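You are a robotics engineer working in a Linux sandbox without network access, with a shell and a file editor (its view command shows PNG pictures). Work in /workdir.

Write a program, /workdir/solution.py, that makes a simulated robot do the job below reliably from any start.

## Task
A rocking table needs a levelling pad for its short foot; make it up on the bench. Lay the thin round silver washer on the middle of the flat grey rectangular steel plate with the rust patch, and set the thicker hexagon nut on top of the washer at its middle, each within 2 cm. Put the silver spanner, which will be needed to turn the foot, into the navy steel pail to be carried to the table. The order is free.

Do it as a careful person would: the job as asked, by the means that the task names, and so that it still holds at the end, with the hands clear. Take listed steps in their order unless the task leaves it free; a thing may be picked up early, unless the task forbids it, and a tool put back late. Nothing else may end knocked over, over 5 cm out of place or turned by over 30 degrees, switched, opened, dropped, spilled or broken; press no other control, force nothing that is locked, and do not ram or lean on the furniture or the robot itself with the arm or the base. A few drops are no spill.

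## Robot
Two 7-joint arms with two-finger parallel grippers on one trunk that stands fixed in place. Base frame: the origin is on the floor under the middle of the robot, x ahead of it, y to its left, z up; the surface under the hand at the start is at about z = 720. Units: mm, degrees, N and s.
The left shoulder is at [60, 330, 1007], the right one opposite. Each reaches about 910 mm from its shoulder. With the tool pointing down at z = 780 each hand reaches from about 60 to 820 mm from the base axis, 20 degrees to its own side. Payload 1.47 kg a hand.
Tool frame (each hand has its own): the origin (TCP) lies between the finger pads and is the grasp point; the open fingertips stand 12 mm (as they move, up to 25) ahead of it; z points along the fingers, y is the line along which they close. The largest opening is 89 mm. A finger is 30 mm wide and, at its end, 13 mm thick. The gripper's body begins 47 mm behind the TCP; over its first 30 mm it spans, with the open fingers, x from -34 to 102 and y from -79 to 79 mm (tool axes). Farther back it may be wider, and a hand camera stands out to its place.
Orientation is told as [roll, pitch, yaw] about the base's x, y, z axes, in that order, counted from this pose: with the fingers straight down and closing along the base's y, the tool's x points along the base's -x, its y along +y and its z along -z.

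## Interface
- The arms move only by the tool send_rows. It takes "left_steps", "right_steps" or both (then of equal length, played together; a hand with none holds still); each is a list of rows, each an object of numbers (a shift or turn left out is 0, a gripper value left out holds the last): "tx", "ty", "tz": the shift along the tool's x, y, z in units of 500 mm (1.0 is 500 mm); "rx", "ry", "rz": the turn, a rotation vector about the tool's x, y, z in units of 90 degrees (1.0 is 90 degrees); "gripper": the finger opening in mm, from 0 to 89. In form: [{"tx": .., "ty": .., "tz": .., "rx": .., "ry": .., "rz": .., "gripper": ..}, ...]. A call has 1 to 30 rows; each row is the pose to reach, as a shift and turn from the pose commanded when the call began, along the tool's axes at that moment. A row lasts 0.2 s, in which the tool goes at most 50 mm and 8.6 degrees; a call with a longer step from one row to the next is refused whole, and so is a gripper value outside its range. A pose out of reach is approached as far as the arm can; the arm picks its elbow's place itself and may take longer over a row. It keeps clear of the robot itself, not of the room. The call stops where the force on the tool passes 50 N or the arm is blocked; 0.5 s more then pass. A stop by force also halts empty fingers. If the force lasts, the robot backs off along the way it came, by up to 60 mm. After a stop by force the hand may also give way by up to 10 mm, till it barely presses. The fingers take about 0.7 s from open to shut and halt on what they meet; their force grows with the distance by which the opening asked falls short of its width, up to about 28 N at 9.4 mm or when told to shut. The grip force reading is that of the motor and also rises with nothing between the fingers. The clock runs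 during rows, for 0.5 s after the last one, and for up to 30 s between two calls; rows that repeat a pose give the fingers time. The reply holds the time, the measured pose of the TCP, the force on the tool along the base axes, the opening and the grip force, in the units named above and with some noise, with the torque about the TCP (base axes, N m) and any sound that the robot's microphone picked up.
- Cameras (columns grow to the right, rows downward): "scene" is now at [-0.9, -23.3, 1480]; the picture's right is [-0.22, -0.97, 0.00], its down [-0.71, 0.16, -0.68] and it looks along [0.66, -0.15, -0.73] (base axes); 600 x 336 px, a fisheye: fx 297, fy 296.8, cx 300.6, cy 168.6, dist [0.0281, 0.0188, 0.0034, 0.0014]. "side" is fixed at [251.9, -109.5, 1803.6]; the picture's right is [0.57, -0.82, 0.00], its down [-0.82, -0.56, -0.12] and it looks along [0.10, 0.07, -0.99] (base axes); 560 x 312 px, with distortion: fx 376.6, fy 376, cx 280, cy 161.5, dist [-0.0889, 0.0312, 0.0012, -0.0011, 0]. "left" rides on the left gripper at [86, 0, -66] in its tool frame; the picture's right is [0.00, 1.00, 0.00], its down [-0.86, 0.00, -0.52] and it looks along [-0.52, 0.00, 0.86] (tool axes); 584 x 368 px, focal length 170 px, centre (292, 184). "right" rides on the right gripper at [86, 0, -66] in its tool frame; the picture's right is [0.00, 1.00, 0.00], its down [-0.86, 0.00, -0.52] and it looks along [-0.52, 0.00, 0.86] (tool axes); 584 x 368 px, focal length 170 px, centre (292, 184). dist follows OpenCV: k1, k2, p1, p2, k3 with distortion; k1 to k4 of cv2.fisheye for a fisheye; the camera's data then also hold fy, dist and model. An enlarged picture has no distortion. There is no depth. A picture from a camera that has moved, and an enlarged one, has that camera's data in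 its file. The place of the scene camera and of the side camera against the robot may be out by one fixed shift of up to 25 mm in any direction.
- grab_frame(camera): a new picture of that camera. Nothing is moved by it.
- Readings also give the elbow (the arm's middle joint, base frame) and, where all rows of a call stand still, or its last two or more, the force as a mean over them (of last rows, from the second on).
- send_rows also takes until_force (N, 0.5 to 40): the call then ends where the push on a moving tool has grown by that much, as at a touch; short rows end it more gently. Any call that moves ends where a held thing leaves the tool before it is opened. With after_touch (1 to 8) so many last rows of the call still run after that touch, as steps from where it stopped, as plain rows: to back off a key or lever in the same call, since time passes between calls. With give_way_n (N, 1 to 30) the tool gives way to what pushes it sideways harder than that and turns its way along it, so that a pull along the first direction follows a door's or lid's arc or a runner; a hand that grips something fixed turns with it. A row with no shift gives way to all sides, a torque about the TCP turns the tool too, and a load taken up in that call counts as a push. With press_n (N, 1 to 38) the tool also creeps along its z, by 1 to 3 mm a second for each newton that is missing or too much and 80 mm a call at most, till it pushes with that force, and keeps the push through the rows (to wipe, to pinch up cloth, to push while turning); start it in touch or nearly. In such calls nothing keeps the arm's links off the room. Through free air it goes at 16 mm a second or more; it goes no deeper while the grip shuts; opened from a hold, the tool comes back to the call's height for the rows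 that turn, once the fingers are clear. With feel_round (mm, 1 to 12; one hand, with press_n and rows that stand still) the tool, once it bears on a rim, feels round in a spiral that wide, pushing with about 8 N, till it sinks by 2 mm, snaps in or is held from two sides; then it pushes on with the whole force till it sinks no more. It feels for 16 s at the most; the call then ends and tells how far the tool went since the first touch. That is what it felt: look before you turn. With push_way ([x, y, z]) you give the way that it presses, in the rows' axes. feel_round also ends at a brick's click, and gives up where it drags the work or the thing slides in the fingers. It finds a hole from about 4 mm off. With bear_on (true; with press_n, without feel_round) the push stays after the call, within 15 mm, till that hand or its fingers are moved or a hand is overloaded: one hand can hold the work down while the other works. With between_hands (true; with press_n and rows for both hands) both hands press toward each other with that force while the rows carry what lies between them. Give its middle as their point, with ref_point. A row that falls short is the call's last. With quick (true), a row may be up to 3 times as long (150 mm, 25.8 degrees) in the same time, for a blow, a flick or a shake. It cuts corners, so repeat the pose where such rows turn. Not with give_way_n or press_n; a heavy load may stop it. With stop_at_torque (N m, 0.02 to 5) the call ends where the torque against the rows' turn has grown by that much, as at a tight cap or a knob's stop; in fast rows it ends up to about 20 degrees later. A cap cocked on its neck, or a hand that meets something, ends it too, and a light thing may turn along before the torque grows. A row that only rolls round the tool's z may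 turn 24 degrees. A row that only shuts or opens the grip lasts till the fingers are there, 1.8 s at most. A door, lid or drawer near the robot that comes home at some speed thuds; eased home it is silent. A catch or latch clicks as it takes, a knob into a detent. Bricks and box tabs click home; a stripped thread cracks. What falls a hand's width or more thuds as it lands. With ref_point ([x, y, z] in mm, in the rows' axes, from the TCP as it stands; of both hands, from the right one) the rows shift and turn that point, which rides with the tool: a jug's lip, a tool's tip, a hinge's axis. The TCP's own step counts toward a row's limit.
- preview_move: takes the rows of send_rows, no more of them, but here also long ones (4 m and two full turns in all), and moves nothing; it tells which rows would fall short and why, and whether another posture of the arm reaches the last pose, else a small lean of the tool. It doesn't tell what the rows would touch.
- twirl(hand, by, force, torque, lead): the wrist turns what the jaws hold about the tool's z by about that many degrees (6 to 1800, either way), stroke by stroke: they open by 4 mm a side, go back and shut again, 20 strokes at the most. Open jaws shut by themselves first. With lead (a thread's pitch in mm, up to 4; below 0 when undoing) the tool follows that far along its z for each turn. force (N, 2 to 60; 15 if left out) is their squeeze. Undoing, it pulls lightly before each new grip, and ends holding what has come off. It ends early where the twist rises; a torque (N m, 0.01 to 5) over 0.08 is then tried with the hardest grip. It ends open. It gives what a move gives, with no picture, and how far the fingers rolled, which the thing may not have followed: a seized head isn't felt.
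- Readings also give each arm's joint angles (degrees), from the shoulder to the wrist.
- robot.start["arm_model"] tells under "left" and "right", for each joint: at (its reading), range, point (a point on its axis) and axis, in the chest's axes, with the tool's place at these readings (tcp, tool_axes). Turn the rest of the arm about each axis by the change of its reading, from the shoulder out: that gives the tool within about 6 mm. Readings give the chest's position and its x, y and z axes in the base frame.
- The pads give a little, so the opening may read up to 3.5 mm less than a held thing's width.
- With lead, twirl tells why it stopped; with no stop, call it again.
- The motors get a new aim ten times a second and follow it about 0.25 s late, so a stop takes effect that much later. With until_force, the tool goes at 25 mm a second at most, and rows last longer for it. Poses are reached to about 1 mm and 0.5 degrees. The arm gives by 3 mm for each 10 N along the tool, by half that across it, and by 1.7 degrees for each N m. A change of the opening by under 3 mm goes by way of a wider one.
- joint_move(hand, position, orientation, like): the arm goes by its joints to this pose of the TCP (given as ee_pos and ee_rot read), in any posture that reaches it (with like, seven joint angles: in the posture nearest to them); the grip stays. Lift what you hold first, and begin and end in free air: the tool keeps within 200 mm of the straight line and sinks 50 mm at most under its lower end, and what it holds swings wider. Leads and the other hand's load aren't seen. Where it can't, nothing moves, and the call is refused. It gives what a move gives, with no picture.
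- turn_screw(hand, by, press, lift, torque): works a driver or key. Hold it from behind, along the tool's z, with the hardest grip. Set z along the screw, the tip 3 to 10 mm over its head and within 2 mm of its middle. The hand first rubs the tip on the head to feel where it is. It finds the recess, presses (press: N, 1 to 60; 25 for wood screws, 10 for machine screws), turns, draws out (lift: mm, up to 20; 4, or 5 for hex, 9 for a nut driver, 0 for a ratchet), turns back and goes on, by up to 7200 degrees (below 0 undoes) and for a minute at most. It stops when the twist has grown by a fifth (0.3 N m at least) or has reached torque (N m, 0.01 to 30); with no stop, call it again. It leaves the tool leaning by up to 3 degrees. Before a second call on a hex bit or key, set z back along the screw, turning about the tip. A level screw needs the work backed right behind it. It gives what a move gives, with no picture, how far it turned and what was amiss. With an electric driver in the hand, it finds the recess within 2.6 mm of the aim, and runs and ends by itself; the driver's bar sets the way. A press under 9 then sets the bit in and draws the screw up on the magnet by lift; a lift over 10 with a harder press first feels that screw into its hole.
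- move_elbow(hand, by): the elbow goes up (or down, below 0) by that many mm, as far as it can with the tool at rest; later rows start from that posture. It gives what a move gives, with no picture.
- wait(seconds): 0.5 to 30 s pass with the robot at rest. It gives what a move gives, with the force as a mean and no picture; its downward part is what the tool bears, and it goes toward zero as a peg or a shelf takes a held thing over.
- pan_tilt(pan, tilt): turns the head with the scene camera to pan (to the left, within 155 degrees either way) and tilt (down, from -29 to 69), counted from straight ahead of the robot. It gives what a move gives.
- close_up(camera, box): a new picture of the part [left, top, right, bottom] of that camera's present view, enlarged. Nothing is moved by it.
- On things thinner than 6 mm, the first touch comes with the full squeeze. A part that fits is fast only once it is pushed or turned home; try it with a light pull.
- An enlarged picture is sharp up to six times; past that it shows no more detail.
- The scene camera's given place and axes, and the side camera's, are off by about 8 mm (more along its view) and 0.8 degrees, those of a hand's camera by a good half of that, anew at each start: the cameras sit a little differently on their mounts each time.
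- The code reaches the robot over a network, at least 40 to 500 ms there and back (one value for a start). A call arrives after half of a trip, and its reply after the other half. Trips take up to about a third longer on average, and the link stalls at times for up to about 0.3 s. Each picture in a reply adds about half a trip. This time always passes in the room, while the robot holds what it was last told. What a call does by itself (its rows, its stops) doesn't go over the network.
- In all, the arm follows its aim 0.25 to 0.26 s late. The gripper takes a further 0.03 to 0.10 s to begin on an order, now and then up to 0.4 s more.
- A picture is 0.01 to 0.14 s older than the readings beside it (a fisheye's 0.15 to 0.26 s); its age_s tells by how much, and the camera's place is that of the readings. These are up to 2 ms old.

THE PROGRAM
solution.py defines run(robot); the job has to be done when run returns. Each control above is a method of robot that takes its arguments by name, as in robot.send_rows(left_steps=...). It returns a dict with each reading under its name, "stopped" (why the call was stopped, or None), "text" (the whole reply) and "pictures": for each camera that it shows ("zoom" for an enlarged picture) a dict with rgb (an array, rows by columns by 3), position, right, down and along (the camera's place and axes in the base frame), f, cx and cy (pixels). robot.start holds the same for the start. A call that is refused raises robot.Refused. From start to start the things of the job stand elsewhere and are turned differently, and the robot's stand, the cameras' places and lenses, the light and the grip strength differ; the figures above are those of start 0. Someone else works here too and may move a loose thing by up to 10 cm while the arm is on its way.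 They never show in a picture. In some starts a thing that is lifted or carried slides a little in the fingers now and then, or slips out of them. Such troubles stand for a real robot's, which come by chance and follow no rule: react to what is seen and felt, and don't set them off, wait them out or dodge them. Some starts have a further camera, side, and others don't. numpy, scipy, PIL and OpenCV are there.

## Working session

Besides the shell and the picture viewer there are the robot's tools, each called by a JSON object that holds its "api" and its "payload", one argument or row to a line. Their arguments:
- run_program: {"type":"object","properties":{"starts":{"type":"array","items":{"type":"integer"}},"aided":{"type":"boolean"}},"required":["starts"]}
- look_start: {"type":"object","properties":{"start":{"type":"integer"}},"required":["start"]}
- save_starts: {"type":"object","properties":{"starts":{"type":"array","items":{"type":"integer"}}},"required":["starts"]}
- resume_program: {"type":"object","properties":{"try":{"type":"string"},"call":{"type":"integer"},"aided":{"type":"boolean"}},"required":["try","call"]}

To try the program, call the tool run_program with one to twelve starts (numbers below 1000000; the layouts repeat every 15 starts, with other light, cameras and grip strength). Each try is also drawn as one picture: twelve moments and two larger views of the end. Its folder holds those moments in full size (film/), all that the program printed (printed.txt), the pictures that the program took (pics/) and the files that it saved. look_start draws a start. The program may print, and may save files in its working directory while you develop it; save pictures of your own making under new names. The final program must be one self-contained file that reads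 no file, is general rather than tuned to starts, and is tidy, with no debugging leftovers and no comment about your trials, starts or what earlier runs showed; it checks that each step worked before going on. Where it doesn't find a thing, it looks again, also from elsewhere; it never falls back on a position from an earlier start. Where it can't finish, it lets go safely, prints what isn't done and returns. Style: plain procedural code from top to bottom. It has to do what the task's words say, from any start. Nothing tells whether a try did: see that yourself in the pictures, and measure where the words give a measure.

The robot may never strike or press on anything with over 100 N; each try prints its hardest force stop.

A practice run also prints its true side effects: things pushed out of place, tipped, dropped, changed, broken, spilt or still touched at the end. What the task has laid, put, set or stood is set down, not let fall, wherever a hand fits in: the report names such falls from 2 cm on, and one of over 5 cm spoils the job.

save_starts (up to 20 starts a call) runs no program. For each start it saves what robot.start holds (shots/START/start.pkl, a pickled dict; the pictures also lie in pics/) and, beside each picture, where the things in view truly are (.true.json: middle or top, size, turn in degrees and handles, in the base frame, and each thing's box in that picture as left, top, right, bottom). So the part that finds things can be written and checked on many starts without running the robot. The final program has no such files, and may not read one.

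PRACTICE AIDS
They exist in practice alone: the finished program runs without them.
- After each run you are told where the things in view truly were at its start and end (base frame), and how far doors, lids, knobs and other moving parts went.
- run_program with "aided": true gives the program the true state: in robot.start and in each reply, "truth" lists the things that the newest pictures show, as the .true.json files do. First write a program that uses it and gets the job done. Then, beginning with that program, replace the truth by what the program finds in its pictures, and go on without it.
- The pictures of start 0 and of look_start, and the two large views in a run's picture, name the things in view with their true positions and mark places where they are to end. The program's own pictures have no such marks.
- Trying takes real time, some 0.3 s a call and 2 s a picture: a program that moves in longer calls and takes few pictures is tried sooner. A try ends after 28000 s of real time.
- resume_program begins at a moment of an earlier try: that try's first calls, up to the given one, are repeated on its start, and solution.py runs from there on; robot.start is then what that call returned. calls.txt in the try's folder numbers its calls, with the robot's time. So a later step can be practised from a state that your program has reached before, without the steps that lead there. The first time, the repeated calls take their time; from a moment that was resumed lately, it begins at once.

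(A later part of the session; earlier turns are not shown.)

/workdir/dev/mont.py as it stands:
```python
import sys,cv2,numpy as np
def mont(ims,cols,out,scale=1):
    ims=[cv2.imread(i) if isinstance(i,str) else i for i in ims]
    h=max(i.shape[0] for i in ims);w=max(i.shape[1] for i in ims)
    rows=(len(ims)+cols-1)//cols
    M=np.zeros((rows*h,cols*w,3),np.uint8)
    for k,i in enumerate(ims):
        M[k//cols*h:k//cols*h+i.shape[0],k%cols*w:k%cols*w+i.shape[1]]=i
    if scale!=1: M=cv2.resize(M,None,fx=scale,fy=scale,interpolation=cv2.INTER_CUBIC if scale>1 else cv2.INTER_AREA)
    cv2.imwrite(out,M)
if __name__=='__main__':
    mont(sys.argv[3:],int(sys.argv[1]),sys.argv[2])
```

View /workdir/view/l.png

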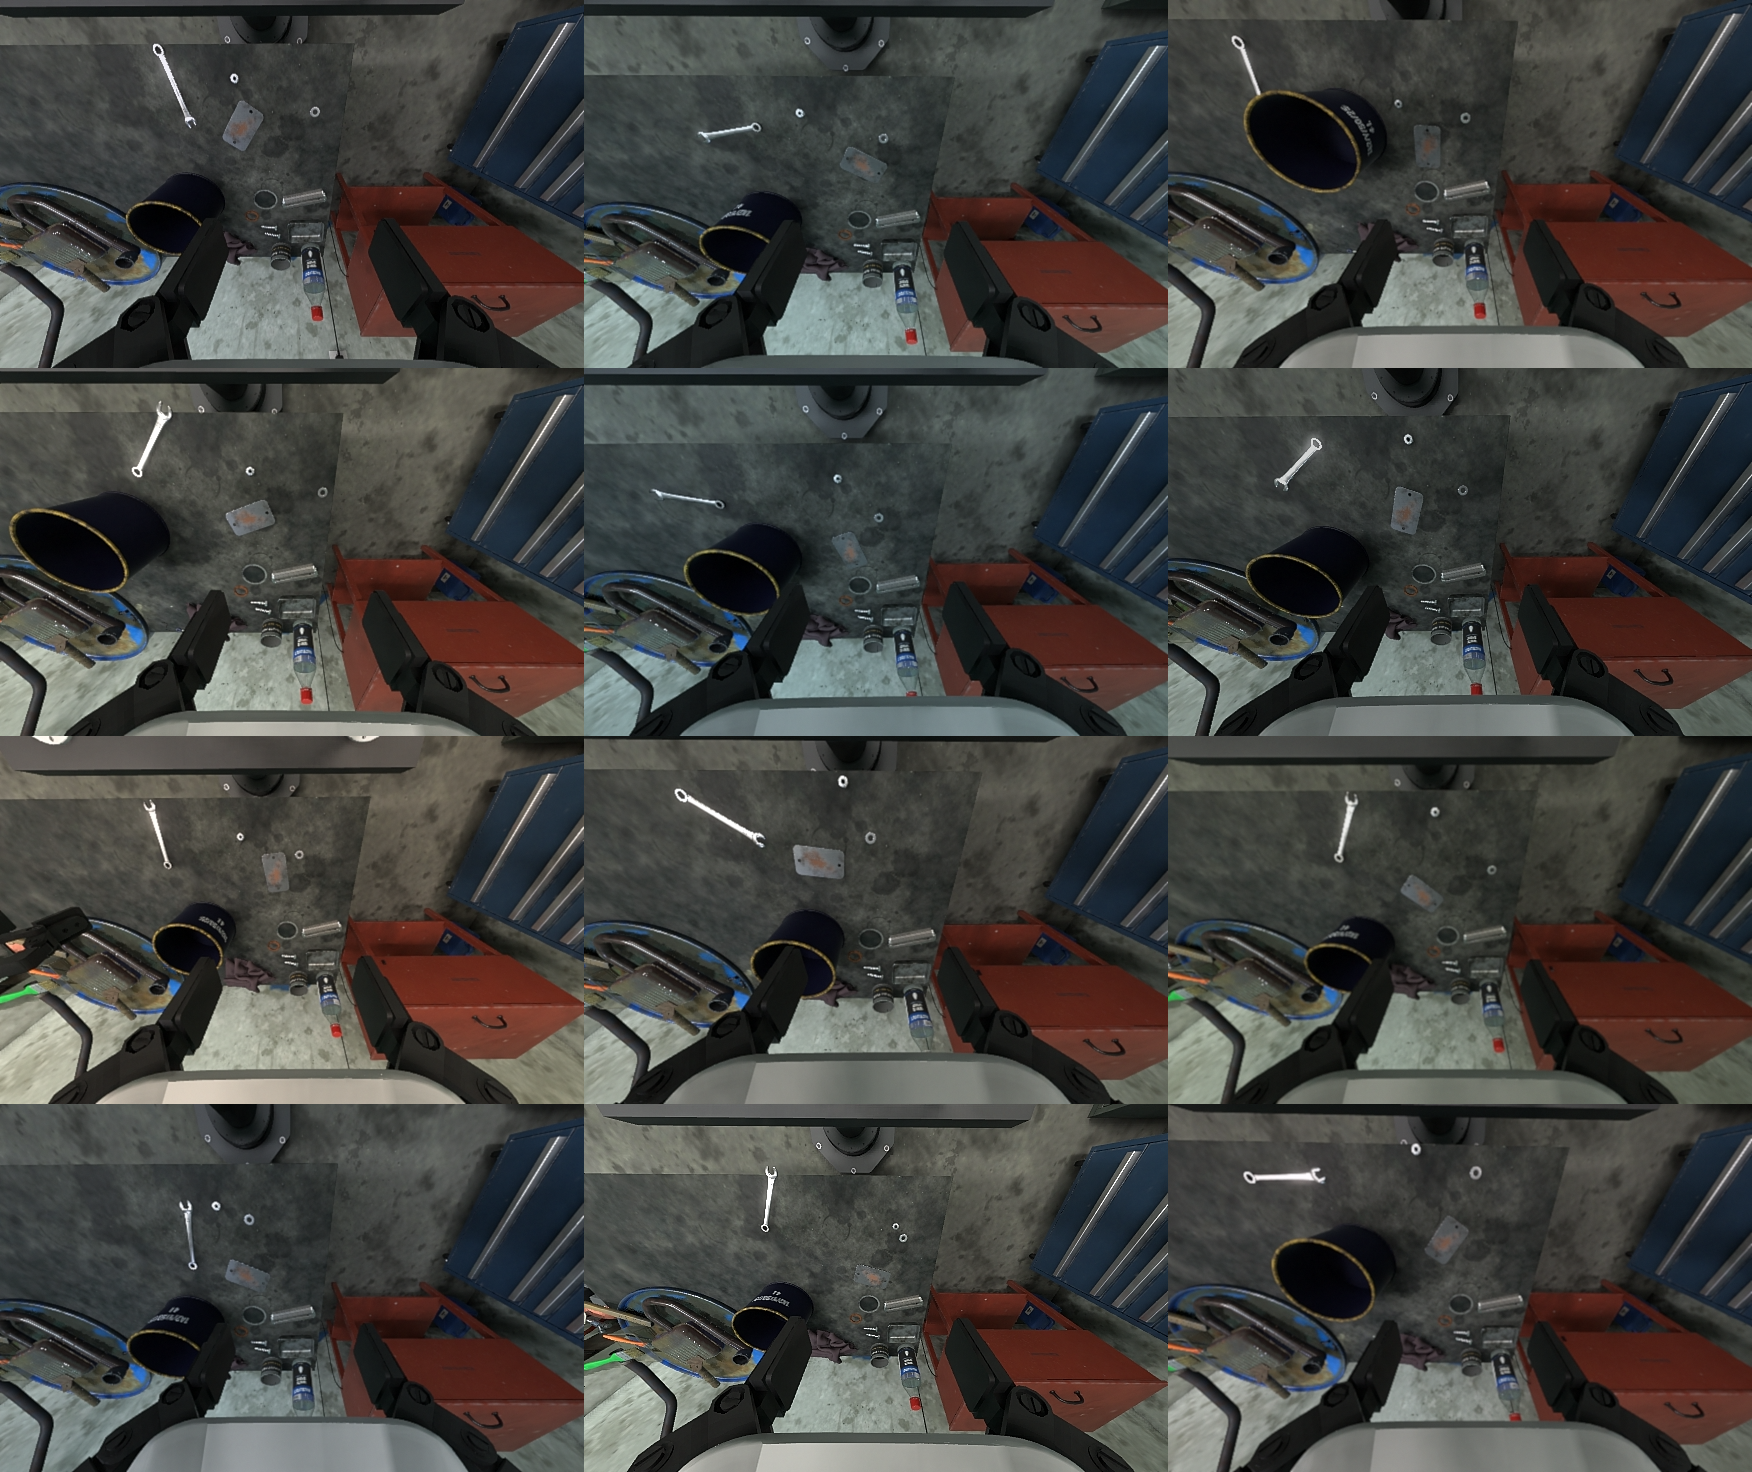

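View /workdir/view/s.png

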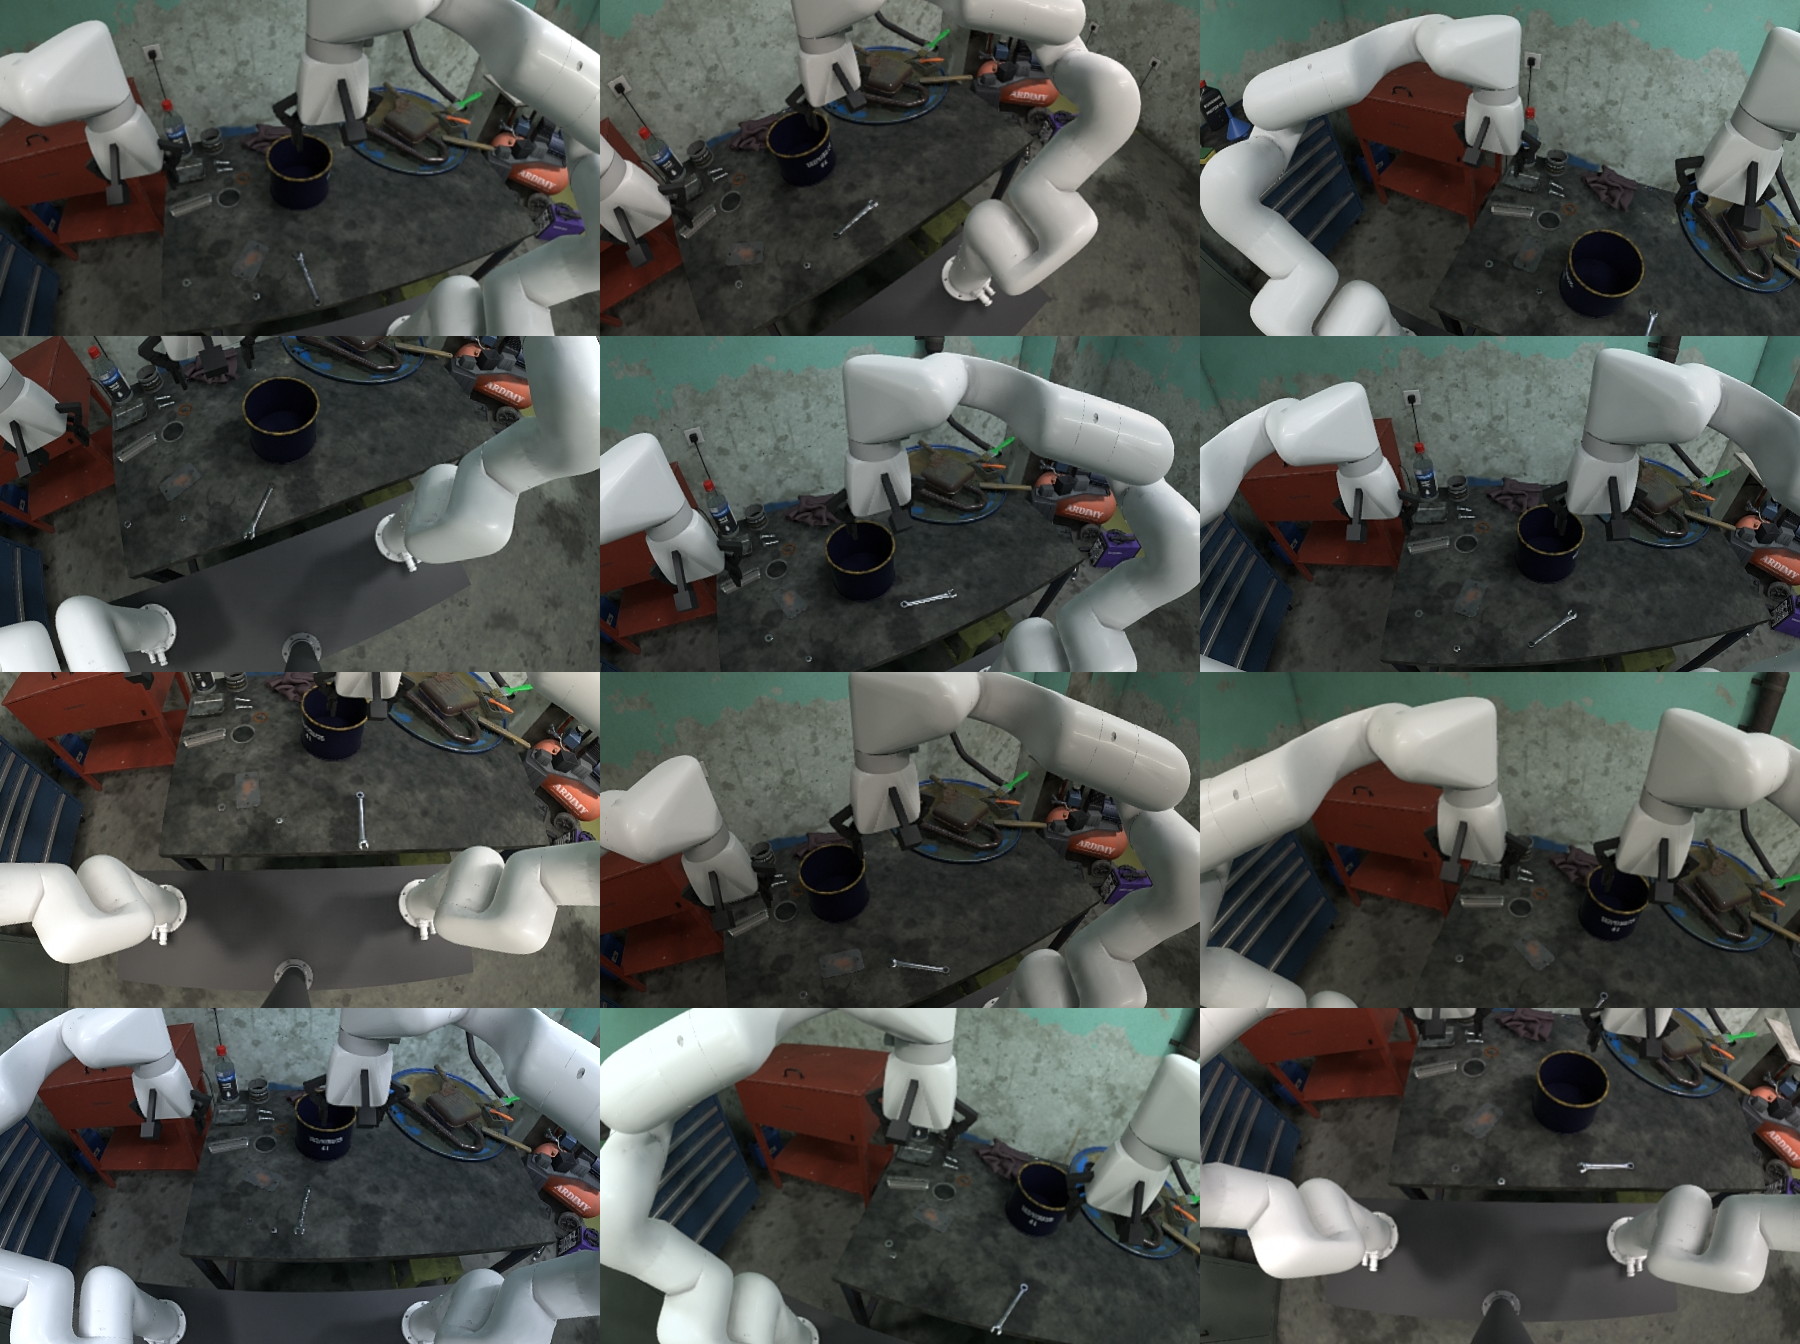

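```bash
cd /workdir; python3 -c "
import pickle,numpy as np
np.set_printoptions(precision=2,suppress=True)
R0=np.diag([-1,1,-1.])
for i in range(20):
    s=pickle.load(open(f'shots/{i}/start.pkl','rb'))
    print(i,*[(R0@(s['pictures'][h]['position']-s[h+'_ee_pos']),R0@s['pictures'][h]['along']) for h in ('left','right')], s['left_joint angles'][6],s['right_joint angles'][6])
"
cat > solution.py <<'E'
import pickle
import numpy as np, cv2
from scipy.spatial.transform import Rotation as Rot
R0=np.diag([-1.,1,-1])
S={}
def rot(yaw,pitch=0): return Rot.from_euler('z',yaw,degrees=True).as_matrix()@R0@Rot.from_euler('y',pitch,degrees=True).as_matrix()
def pose(h):
    return np.array(S['r'][h+'_ee_pos'],float),Rot.from_euler('xyz',S['r'][h+'_ee_rot'],degrees=True).as_matrix()@R0
def move(robot,h,p,R=None,g=None,step=40,**kw):
    p0,Ra=pose(h)
    R=Ra if R is None else R
    d=Ra.T@(np.array(p,float)-p0); w=Rot.from_matrix(Ra.T@R).as_rotvec(degrees=True)
    n=int(max(1,np.ceil(np.linalg.norm(d)/step),np.ceil(np.linalg.norm(w)/8)))
    rows=[]
    for k in range(1,n+1):
        a=d*k/n/500;b=w*k/n/90
        r=dict(tx=a[0],ty=a[1],tz=a[2],rx=b[0],ry=b[1],rz=b[2])
        r={k:float(v) for k,v in r.items()}
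        if g is not None: r['gripper']=g
        rows.append(r)
    S['r']=robot.send_rows(**{h+'_steps':rows},**kw)
    r=S['r']
    print('move',np.round(p,1),'->',r[h+'_ee_pos'],r[h+'_ee_rot'],r[h+'_width'],r[h+'_finger_force'],r[h+'_contact_force'],r[h+'_joint angles'],r['stopped'],list(r['pictures']),r['time'])
    return r
def zoom(robot,h,P,z):
    pic=robot.grab_frame(camera=h)['pictures'][h]
    d=np.array(P)-pic['position']
    u=pic['cx']+pic['f']*(d@pic['right'])/(d@pic['along']);v=pic['cy']+pic['f']*(d@pic['down'])/(d@pic['along'])
    w=292/z;hh=184/z
    r=robot.close_up(camera=h,box=[int(u-w),int(v-hh),int(u+w),int(v+hh)])
    q=r['pictures']['zoom']
    print('zoom',u,v,{k:(v if k!='rgb' else v.shape) for k,v in q.items()},list(r.keys()))
def run(robot):
    S['r']=robot.start
    T={t['name']:t for t in robot.start['truth']}
    print(T)
    W=np.array(T['washer']['centre']);N=np.array(T['nut']['centre']);P=np.array(T['steel hanger plate']['centre']);K=np.array(T['navy steel pail']['centre']);Sp=np.array(T['spanner']['centre'])
    for X in (W,N,P): zoom(robot,'left',X,6)
    zoom(robot,'right',Sp,3)
    r=move(robot,'right',[K[0]+60,K[1],950],rot(0))
    print(r['text'])
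    zoom(robot,'right',K,1.5)
    move(robot,'left',[W[0],W[1],800],rot(0),g=45)
    zoom(robot,'left',W,4)
    for g in (89,45,30,15,0):
        move(robot,'left',[W[0]+100,W[1]-20,755],rot(0),g=g)
        r=move(robot,'left',[W[0]+100,W[1]-20,725],rot(0),until_force=3,step=3)
        r=robot.wait(seconds=0.5);S['r']=r
        print(g,r['left_ee_pos'],r['left_contact_force'])
        move(robot,'left',[W[0]+100,W[1]-20,755],rot(0))
    print(r['text'])
    move(robot,'left',[400,100,900],rot(0),g=15)
    move(robot,'right',[450,-300,1000],rot(0),g=15)
    r=robot.preview_move(right_steps=[dict(rz=-1.0)])
    print(r)
    r=robot.preview_move(right_steps=[dict(rz=1.0),dict(rz=2.0)])
    print(r)
    robot.pan_tilt(pan=10,tilt=50)
    robot.close_up(camera='scene',box=[200,100,400,260])
E
```

```text
0 (array([ 86.5,   0.2, -65.8]), array([-0.52,  0.  ,  0.86])) (array([ 86.1,   0.3, -66.6]), array([-0.52,  0.  ,  0.86])) -144.5 -138.2
1 (array([ 86.9,   0.2, -65.5]), array([-0.52,  0.  ,  0.86])) (array([ 86.8,   0. , -66.3]), array([-0.52,  0.  ,  0.86])) -144.6 -139.6
2 (array([ 86.2,  -0.3, -65.4]), array([-0.52,  0.  ,  0.86])) (array([ 87. ,  -0.5, -66.1]), array([-0.52,  0.  ,  0.86])) -136.4 -137.2
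3 (array([ 86.8,  -0.1, -65.5]), array([-0.52, -0.  ,  0.86])) (array([ 86.7,   0.3, -66.4]), array([-0.52, -0.  ,  0.86])) -133.8 -131.7
4 (array([ 86.6,  -0.1, -65.8]), array([-0.52, -0.  ,  0.86])) (array([ 86.9,   0.2, -66.1]), array([-0.52, -0.  ,  0.86])) -138.1 -136.2
5 (array([ 86.8,   0.1, -65.3]), array([-0.52,  0.  ,  0.85])) (array([ 86.7,   0.5, -66.5]), array([-0.52, -0.  ,  0.85])) -135.9 -136.5
6 (array([ 86.2,   0.5, -65.5]), array([-0.52,  0.  ,  0.86])) (array([ 85.9,   0.3, -66.5]), array([-0.52,  0.  ,  0.86])) -145.9 -140.1
7 (array([ 86.7,   0. , -65.4]), array([-0.52, -0.  ,  0.86])) (array([ 86.7,   0.2, -66.5]), array([-0.52,  0.  ,  0.86])) -142.5 -136.6
8 (array([ 86.6,   0. , -65.5]), array([-0.52,  0.  ,  0.86])) (array([ 86.9,   0.2, -66.2]), array([-0.52,  0.  ,  0.86])) -139.0 -140.4
9 (array([ 84.6,   0.3, -62.3]), array([-0.52,  0.  ,  0.86])) (array([ 85.8,   0.1, -66.3]), array([-0.52,  0.  ,  0.86])) -138.9 -140.8
10 (array([ 86.4,  -0.3, -65.6]), array([-0.52, -0.  ,  0.86])) (array([ 86.8,  -0.6, -66.6]), array([-0.52, -0.  ,  0.86])) -138.8 -137.6
11 (array([ 86.4,  -0.1, -65.7]), array([-0.52,  0.  ,  0.86])) (array([ 86.6,  -0.4, -66.3]), array([-0.52,  0.  ,  0.86])) -140.4 -138.0
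12 (array([ 86.3,   0.4, -65.4]), array([-0.52, -0.  ,  0.86])) (array([ 86.1,   0.3, -66.6]), array([-0.52, -0.  ,  0.86])) -142.1 -140.1
13 (array([ 86.2,  -0.2, -65.6]), array([-0.52,  0.  ,  0.86])) (array([ 86.4,  -0.5, -66.5]), array([-0.52,  0.  ,  0.86])) -133.0 -140.6
14 (array([ 86.2,   0.2, -65.7]), array([-0.52, -0.  ,  0.86])) (array([ 86.6,  -0.2, -66.2]), array([-0.52, -0.  ,  0.86])) -141.7 -140.0
15 (array([ 87.2,  -0.1, -65.2]), array([-0.52,  0.  ,  0.86])) (array([ 86.9,   0.4, -66.4]), array([-0.52,  0.  ,  0.86])) -135.6 -140.0
16 (array([ 86.5,  -0.1, -65.5]), array([-0.52,  0.  ,  0.86])) (array([ 86.8,  -0.6, -66.3]), array([-0.52,  0.  ,  0.86])) -143.3 -138.7
17 (array([ 86.7,   0.5, -65.6]), array([-0.51,  0.  ,  0.86])) (array([ 86.2,   0.7, -66.5]), array([-0.51,  0.  ,  0.86])) -138.7 -139.7
18 (array([ 86.2,   0.1, -65.4]), array([-0.52, -0.  ,  0.86])) (array([ 85.9,  -0.3, -66.4]), array([-0.52, -0.  ,  0.86])) -140.4 -132.8
19 (array([ 86.7,   0. , -65.5]), array([-0.52, -0.  ,  0.86])) (array([ 86.9,   0.2, -66.5]), array([-0.52, -0.  ,  0.86])) -145.6 -139.3
```

{"api": "run_program", "payload": {
  "starts": [0],
  "aided": true
}}

```text
start 0: the program crashed; ended at 6 s after 11 calls; force stops 0; side effects: none; picture: runs/002_start0/film.png
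truly, at the start (base frame, mm): washer middle [351.0, 204.0, 721.0], turned 10.0 degrees; steel hanger plate middle [388.0, 15.0, 722.0], turned -35.0 degrees; nut middle [278.0, 15.0, 724.0], turned 176.0 degrees; spanner middle [302.0, -127.0, 724.0], turned 8.0 degrees; navy steel pail middle [620.0, -181.0, 795.0], turned -7.0 degrees
truly, at the end (base frame, mm): washer middle [351.0, 204.0, 721.0], turned 10.0 degrees; steel hanger plate middle [388.0, 15.0, 722.0], turned -35.0 degrees; nut middle [278.0, 15.0, 724.0], turned 176.0 degrees; spanner middle [302.0, -127.0, 724.0], turned 8.0 degrees; navy steel pail middle [620.0, -181.0, 795.0], turned -7.0 degrees; maroon rag middle [859.0, -126.0, 736.0]; copper exhaust gasket middle [700.0, 0.0, 722.0], turned -90.0 degrees; exhaust paint lid middle [625.0, 55.0, 722.0], turned -90.0 degrees; bolt middle [750.0, 60.0, 729.0], turned -93.0 degrees; blue oil seal middle [917.0, -290.0, 722.0], turned -90.0 degrees; bolt middle [790.0, 70.0, 729.0], turned -103.0 degrees; dirty old bolt middle [838.0, -433.0, 727.0], turned -8.0 degrees; dirty old bolt middle [808.0, -462.0, 727.0], turned -70.0 degrees; open exhaust paint tin middle [885.0, 100.0, 755.0], turned -90.0 degrees; chrome heat shield middle [625.0, 185.0, 728.0], turned -76.0 degrees; steel parts tray middle [760.0, 195.0, 734.0], turned -88.0 degrees
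ed', 'text', '6.02 times; it has an f, cx and cy of its own', 'truth', 'pictures']
zoom 241.64198993501196 130.509336969272 {'position': array([ 274.9,  151.1, 1189.3]), 'right': array([3.e-04, 1.e+00, 3.e-04]), 'down': array([ 8.56e-01, -4.00e-04,  5.17e-01]), 'along': array([ 5.17e-01,  1.00e-04, -8.56e-01]), 'f': 1006.3, 'cx': 594.7, 'cy': 504.5, 'age_s': 0.017, 'rgb': (368, 584, 3)} ['stopped', 'text', '5.94 times; it has an f, cx and cy of its own', 'truth', 'pictures']
zoom 306.0156519685785 96.07400780898624 {'position': array([ 268.8, -165. , 1237.9]), 'right': array([2.e-04, 1.e+00, 4.e-04]), 'down': array([ 8.561e-01, -4.000e-04,  5.167e-01]), 'along': array([ 5.167e-01,  2.000e-04, -8.561e-01]), 'f': 507.2, 'cx': 251.6, 'cy': 448.8, 'age_s': 0.034, 'rgb': (368, 584, 3)} ['stopped', 'text', '2.99 times; it has an f, cx and cy of its own', 'truth', 'pictures']
move [ 680. -181.  950.] -> [680.9, -182.5, 952.1] [0.0, 0.0, 0.0] 88.7 0.0 [0.3, 0.4, 1.4] [30.7, 37.8, -26.8, 70.0, 16.5, 75.9, -175.2] None [] 5.7
time: 5.7
left_ee_pos: [361.4, 150.8, 1123.5]
left_ee_rot: [0.0, 0.0, 0.0]
left_contact_force: [-0.2, 0.2, -0.1]
left_ft_torque: [0.01, -0.04, 0.0]
left_width: 89.0
left_finger_force: 0.0
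left_joint angles: [45.8, -24.1, -11.3, 114.1, -4.6, 89.6, -144.5]
left_elbow: [16.6, 388.4, 1295.9]
right_ee_pos: [680.9, -182.5, 952.1]
right_ee_rot: [0.0, 0.0, 0.0]
right_contact_force: [0.3, 0.4, 1.4]
right_ft_torque: [-0.01, 0.01, -0.02]
right_width: 88.7
right_finger_force: 0.0
right_joint angles: [30.7, 37.8, -26.8, 70.0, 16.5, 75.9, -175.2]
right_elbow: [257.1, -238.4, 1212.7]
right joints allow a turn about the tool's z of: [360.0, 0.0]
chest position: [-0.0, 0.0, 1006.9]
chest axes: [[1.0, 0.0, 0.0], [0.0, 1.0, 0.0], [0.0, 0.0, 1.0]]
head pan, tilt: [-12.9, 47.1]
Traceback (most recent call last):
  File "solution.py", line 42, in run
    zoom(robot,'right',K,1.5)
    ~~~~^^^^^^^^^^^^^^^^^^^^^
  File "solution.py", line 30, in zoom
    r=robot.close_up(camera=h,box=[int(u-w),int(v-hh),int(u+w),int(v+hh)])
Refused: -16 is not a number from 0 to 368
```

```bash
cd /workdir; python3 - <<'E'
s=open('solution.py').read()
s=s.replace("w=292/z;hh=184/z\n","w=292/z;hh=184/z\n    u=np.clip(u,w,584-w);v=np.clip(v,hh,368-hh)\n").replace("    print('zoom',u,v,{k:(v if k!='rgb' else v.shape) for k,v in q.items()},list(r.keys()))\n","").replace("    print(T)\n","")
open('solution.py','w').write(s)
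E
```

```text
(no output)
```

{"api": "run_program", "payload": {
  "starts": [0],
  "aided": true
}}

```text
start 0: the program ran to its end; ended at 43 s after 40 calls; force stops 0; side effects: none; picture: runs/003_start0/film.png
truly, at the start (base frame, mm): washer middle [351.0, 204.0, 721.0], turned 10.0 degrees; steel hanger plate middle [388.0, 15.0, 722.0], turned -35.0 degrees; nut middle [278.0, 15.0, 724.0], turned 176.0 degrees; spanner middle [302.0, -127.0, 724.0], turned 8.0 degrees; navy steel pail middle [620.0, -181.0, 795.0], turned -7.0 degrees
truly, at the end (base frame, mm): washer middle [351.0, 204.0, 721.0], turned 10.0 degrees; steel hanger plate middle [388.0, 15.0, 722.0], turned -35.0 degrees; nut middle [278.0, 15.0, 724.0], turned 176.0 degrees; spanner middle [302.0, -127.0, 724.0], turned 8.0 degrees; navy steel pail middle [620.0, -181.0, 795.0], turned -7.0 degrees; exhaust paint lid middle [625.0, 55.0, 722.0], turned -90.0 degrees; chrome heat shield middle [625.0, 185.0, 728.0], turned -76.0 degrees; copper exhaust gasket middle [700.0, 0.0, 722.0], turned -90.0 degrees; bolt middle [750.0, 60.0, 729.0], turned -93.0 degrees; steel parts tray middle [760.0, 195.0, 734.0], turned -88.0 degrees; bolt middle [790.0, 70.0, 729.0], turned -103.0 degrees
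80.0, 78.0, 5.0], 'yaw': -90.0, 'tilt': 0, 'foot_top_z': [720.0, 725.0]}, {'name': 'chrome heat shield', 'centre': [625.0, 185.0, 728.0], 'size': [147.0, 59.0, 17.0], 'yaw': -76.0, 'tilt': 0, 'foot_top_z': [720.0, 737.0]}, {'name': 'copper exhaust gasket', 'centre': [700.0, 0.0, 722.0], 'size': [50.0, 50.0, 4.0], 'yaw': -90.0, 'tilt': 0, 'foot_top_z': [720.0, 724.0]}, {'name': 'bolt', 'centre': [750.0, 60.0, 729.0], 'size': [58.0, 20.0, 17.0], 'yaw': -93.0, 'tilt': 0, 'foot_top_z': [720.0, 737.0]}, {'name': 'steel parts tray', 'centre': [760.0, 195.0, 734.0], 'size': [130.0, 100.0, 28.0], 'yaw': -88.0, 'tilt': 0, 'foot_top_z': [720.0, 748.0]}, {'name': 'bolt', 'centre': [790.0, 70.0, 729.0], 'size': [58.0, 20.0, 17.0], 'yaw': -103.0, 'tilt': 0, 'foot_top_z': [720.0, 737.0]}], 'pictures': {}}
{'stopped': None, 'text': 'every row is in reach', 'every row is in reach': '', 'truth': [{'name': 'washer', 'centre': [351.0, 204.0, 721.0], 'size': [24.0, 24.0, 3.0], 'yaw': 10.0, 'tilt': 0, 'foot_top_z': [720.0, 723.0]}, {'name': 'steel hanger plate', 'centre': [388.0, 15.0, 722.0], 'size': [120.0, 70.0, 5.0], 'yaw': -35.0, 'tilt': 0, 'foot_top_z': [720.0, 725.0]}, {'name': 'nut', 'centre': [278.0, 15.0, 724.0], 'size': [19.0, 16.0, 8.0], 'yaw': 176.0, 'tilt': 0, 'foot_top_z': [720.0, 728.0]}, {'name': 'spanner', 'centre': [302.0, -127.0, 724.0], 'size': [174.0, 30.0, 9.0], 'yaw': 8.0, 'tilt': 1, 'foot_top_z': [718.0, 729.0], 'handles': [[303.0, -128.0, 724.0]]}, {'name': 'navy steel pail', 'centre': [620.0, -181.0, 795.0], 'size': [190.0, 190.0, 150.0], 'yaw': -7.0, 'tilt': 0, 'foot_top_z': [720.0, 870.0]}, {'name': 'exhaust paint lid', 'centre': [625.0, 55.0, 722.0], 'size': [80.0, 78.0, 5.0], 'yaw': -90.0, 'tilt': 0, 'foot_top_z': [720.0, 725.0]}, {'name': 'chrome heat shield',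 'centre': [625.0, 185.0, 728.0], 'size': [147.0, 59.0, 17.0], 'yaw': -76.0, 'tilt': 0, 'foot_top_z': [720.0, 737.0]}, {'name': 'copper exhaust gasket', 'centre': [700.0, 0.0, 722.0], 'size': [50.0, 50.0, 4.0], 'yaw': -90.0, 'tilt': 0, 'foot_top_z': [720.0, 724.0]}, {'name': 'bolt', 'centre': [750.0, 60.0, 729.0], 'size': [58.0, 20.0, 17.0], 'yaw': -93.0, 'tilt': 0, 'foot_top_z': [720.0, 737.0]}, {'name': 'steel parts tray', 'centre': [760.0, 195.0, 734.0], 'size': [130.0, 100.0, 28.0], 'yaw': -88.0, 'tilt': 0, 'foot_top_z': [720.0, 748.0]}, {'name': 'bolt', 'centre': [790.0, 70.0, 729.0], 'size': [58.0, 20.0, 17.0], 'yaw': -103.0, 'tilt': 0, 'foot_top_z': [720.0, 737.0]}], 'pictures': {}}
```

```bash
cd /workdir/runs/003_start0; ls . pics film; cut -c1-260 printed.txt | grep -v '^left_\|^right_\|^chest\|^head'; head -c 600 calls.txt; python3 ../../dev/mont.py 3 ../../view/a.png pics/*zoom.png
```

```text
.:
calls.txt
film
film.png
pics
printed.txt
solution.py

film:
00_0s.png
01_6s.png
02_6s.png
03_13s.png
04_19s.png
05_24s.png
06_24s.png
07_30s.png
08_36s.png
09_41s.png
10_41s.png
11_43s.png

pics:
000_left.json
000_left.png
000_right.json
000_right.png
000_scene.json
000_scene.png
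000_side.json
000_side.png
001_left.json
001_left.png
002_zoom.json
002_zoom.png
003_left.json
003_left.png
004_zoom.json
004_zoom.png
005_left.json
005_left.png
006_zoom.json
006_zoom.png
007_right.json
007_right.png
008_zoom.json
008_zoom.png
011_right.json
011_right.png
012_zoom.json
012_zoom.png
014_left.json
014_left.png
015_zoom.json
015_zoom.png
047_zoom.json
047_zoom.png
move [ 680. -181.  950.] -> [680.7, -181.7, 952.0] [0.0, 0.0, 0.0] 88.7 0.0 [0.3, 0.4, 1.4] [31.0, 37.9, -27.2, 70.0, 16.8, 76.0, -175.3] None [] 5.7
time: 5.7
right joints allow a turn about the tool's z of: [360.0, 0.0]
move [351. 204. 800.] -> [350.2, 204.4, 800.3] [0.0, 0.1, -0.1] 44.8 0.1 [0.0, -0.3, 1.1] [42.8, -10.4, -20.7, 159.6, -7.2, 30.4, -151.4] None [] 8.8
move [451. 184. 755.] -> [452.4, 183.5, 754.9] [0.0, 0.1, -0.1] 88.8 0.1 [0.9, 0.5, -0.7] [40.8, 15.6, -19.1, 139.5, 11.6, 26.2, -168.1] None [] 10.7
move [451. 184. 725.] -> [450.7, 184.6, 732.2] [0.0, -0.1, 0.0] 88.8 0.1 [0.0, 0.7, 1.0] [35.7, 19.0, -13.7, 139.7, 11.7, 22.1, -168.1] stopped in row 10 (left hand): the force on the tool changed by as much as was asked; the commanded pose now lies on the row
89 [450.6, 184.5, 732.2] [1.4, -0.5, 0.2]
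move [451. 184. 755.] -> [451.0, 183.6, 754.6] [0.0, -0.1, 0.0] 88.8 0.0 [1.1, -0.3, -0.4] [36.7, 15.1, -15.1, 140.0, 8.9, 25.5, -166.0] None [] 15.5
move [451. 184. 755.] -> [451.3, 184.3, 755.3] [0.0, -0.1, 0.0] 45.3 0.0 [0.1, 0.8, 0.2] [36.6, 15.0, -15.1, 140.0, 8.9, 25.6, -166.0] None [] 16.9
move [451. 184. 725.] -> [451.3, 184.2, 743.5] [0.0, -0.1, 0.0] 45.3 0.0 [0.6, 0.0, 0.7] [35.8, 17.0, -14.1, 139.9, 10.0, 23.8, -166.9] stopped in row 6 (left hand): the force on the tool changed by as much as was asked; the commanded pose now lies on the row'
45 [451.1, 184.2, 743.5] [0.0, -0.5, 0.3]
move [451. 184. 755.] -> [450.8, 184.1, 754.6] [0.0, -0.2, 0.0] 45.3 0.1 [0.0, -0.1, -1.0] [36.2, 15.0, -14.7, 140.1, 8.7, 25.5, -165.9] None [] 20.9
move [451. 184. 755.] -> [451.2, 183.8, 755.4] [0.1, 0.4, 0.0] 29.8 0.0 [0.4, -0.7, 0.2] [36.1, 15.1, -14.7, 139.5, 8.6, 26.5, -165.8] None [] 22.3
move [451. 184. 725.] -> [451.7, 184.0, 745.2] [0.1, 0.4, 0.0] 29.8 0.0 [0.0, -0.5, -1.0] [35.4, 16.9, -13.8, 139.4, 9.6, 24.8, -166.5] stopped in row 6 (left hand): the force on the tool changed by as much as was asked; the commanded pose now lies on the row'
30 [451.7, 183.9, 745.2] [-0.7, -0.4, -0.5]
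move [451. 184. 755.] -> [449.8, 184.1, 754.8] [0.0, -0.2, 0.0] 29.8 0.2 [0.2, 0.0, 0.2] [35.9, 14.8, -14.4, 140.3, 8.4, 25.4, -165.6] None [] 26.4
move [451. 184. 755.] -> [451.2, 183.9, 754.5] [0.0, -0.1, 0.0] 15.3 0.1 [0.7, -0.7, -0.8] [35.8, 15.0, -14.3, 140.0, 8.4, 25.6, -165.6] None [] 27.3
move [451. 184. 725.] -> [451.1, 184.0, 745.4] [0.0, -0.1, 0.0] 15.3 0.0 [-0.4, 0.4, 0.1] [35.1, 16.6, -13.5, 139.9, 9.3, 24.1, -166.3] stopped in row 5 (left hand): the force on the tool changed by as much as was asked; the commanded pose now lies on the row'
15 [451.0, 184.0, 745.4] [0.9, -0.9, 0.0]
move [451. 184. 755.] -> [451.5, 183.9, 755.2] [0.0, -0.2, 0.0] 15.3 0.1 [0.5, -0.2, 0.7] [35.4, 15.0, -14.0, 139.9, 8.2, 25.6, -165.5] None [] 31.2
move [451. 184. 755.] -> [450.4, 183.9, 754.7] [-0.4, 0.5, 0.1] 0.2 22.0 [-0.2, 0.5, -0.6] [34.8, 15.0, -13.6, 139.7, 9.1, 26.3, -166.4] None [] 32.6
move [451. 184. 725.] -> [451.3, 183.5, 744.5] [0.1, 0.2, 0.1] 0.2 22.1 [-1.0, -0.3, 0.4] [34.7, 16.9, -13.0, 139.5, 9.1, 24.4, -166.1] stopped in row 6 (left hand): the force on the tool changed by as much as was asked; the commanded pose now lies on the row'
0 [451.3, 183.6, 744.5] [0.4, -0.2, 0.9]
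move [451. 184. 755.] -> [451.3, 184.8, 754.5] [0.0, -0.3, 0.2] 0.2 22.2 [-0.1, 0.1, -0.1] [34.9, 14.9, -13.6, 140.2, 8.0, 25.2, -165.3] None [] 36.6
time: 35.8
move [400 100 900] -> [400.1, 99.2, 900.4] [-0.1, -0.2, 0.1] 14.7 0.1 [0.2, -0.4, 0.4] [42.9, -6.4, -8.5, 135.6, -1.3, 50.5, -144.8] None [] 38.3
move [ 450 -300 1000] -> [450.3, -299.5, 999.8] [0.0, -0.1, 0.0] 14.3 0.2 [0.5, -0.4, 0.8] [36.2, -18.6, -28.3, 128.0, -9.3, 68.7, -167.4] None [] 41.1
{'stopped': None, 'text': 'right hand would fall short: row 1 (row 1: joint 7 at its end (1 is at the shoulder); short by 0.0 mm and 24.0 degrees; another posture of the arm reaches the last pose)', 'right hand would fall short': 'row 1 (row 1: joint 7 at its 
{'stopped': None, 'text': 'every row is in reach', 'every row is in reach': '', 'truth': [{'name': 'washer', 'centre': [351.0, 204.0, 721.0], 'size': [24.0, 24.0, 3.0], 'yaw': 10.0, 'tilt': 0, 'foot_top_z': [720.0, 723.0]}, {'name': 'steel hanger plate', 'cent
1 0.2 s grab_frame
2 0.5 s close_up
3 0.8 s grab_frame
4 1.1 s close_up
5 1.3 s grab_frame
6 1.6 s close_up
7 1.9 s grab_frame
8 2.2 s close_up
9 5.7 s send_rows
10 5.9 s grab_frame
11 6.2 s close_up
12 8.8 s send_rows
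13 9.0 s grab_frame
14 9.3 s close_up
15 10.7 s send_rows
16 13.2 s send_rows
17 14.4 s wait
18 15.5 s send_rows
19 16.9 s send_rows
20 18.8 s send_rows
21 20.0 s wait
22 20.9 s send_rows
23 22.3 s send_rows
24 24.1 s send_rows
25 25.4 s wait
26 26.4 s send_rows
27 27.3 s send_rows
28 29.0 s send_rows
29 30.2 s wait
30 31.2 s send_rows
31 32.6 s send_rows
32 34.5 s send_rows
33 
```

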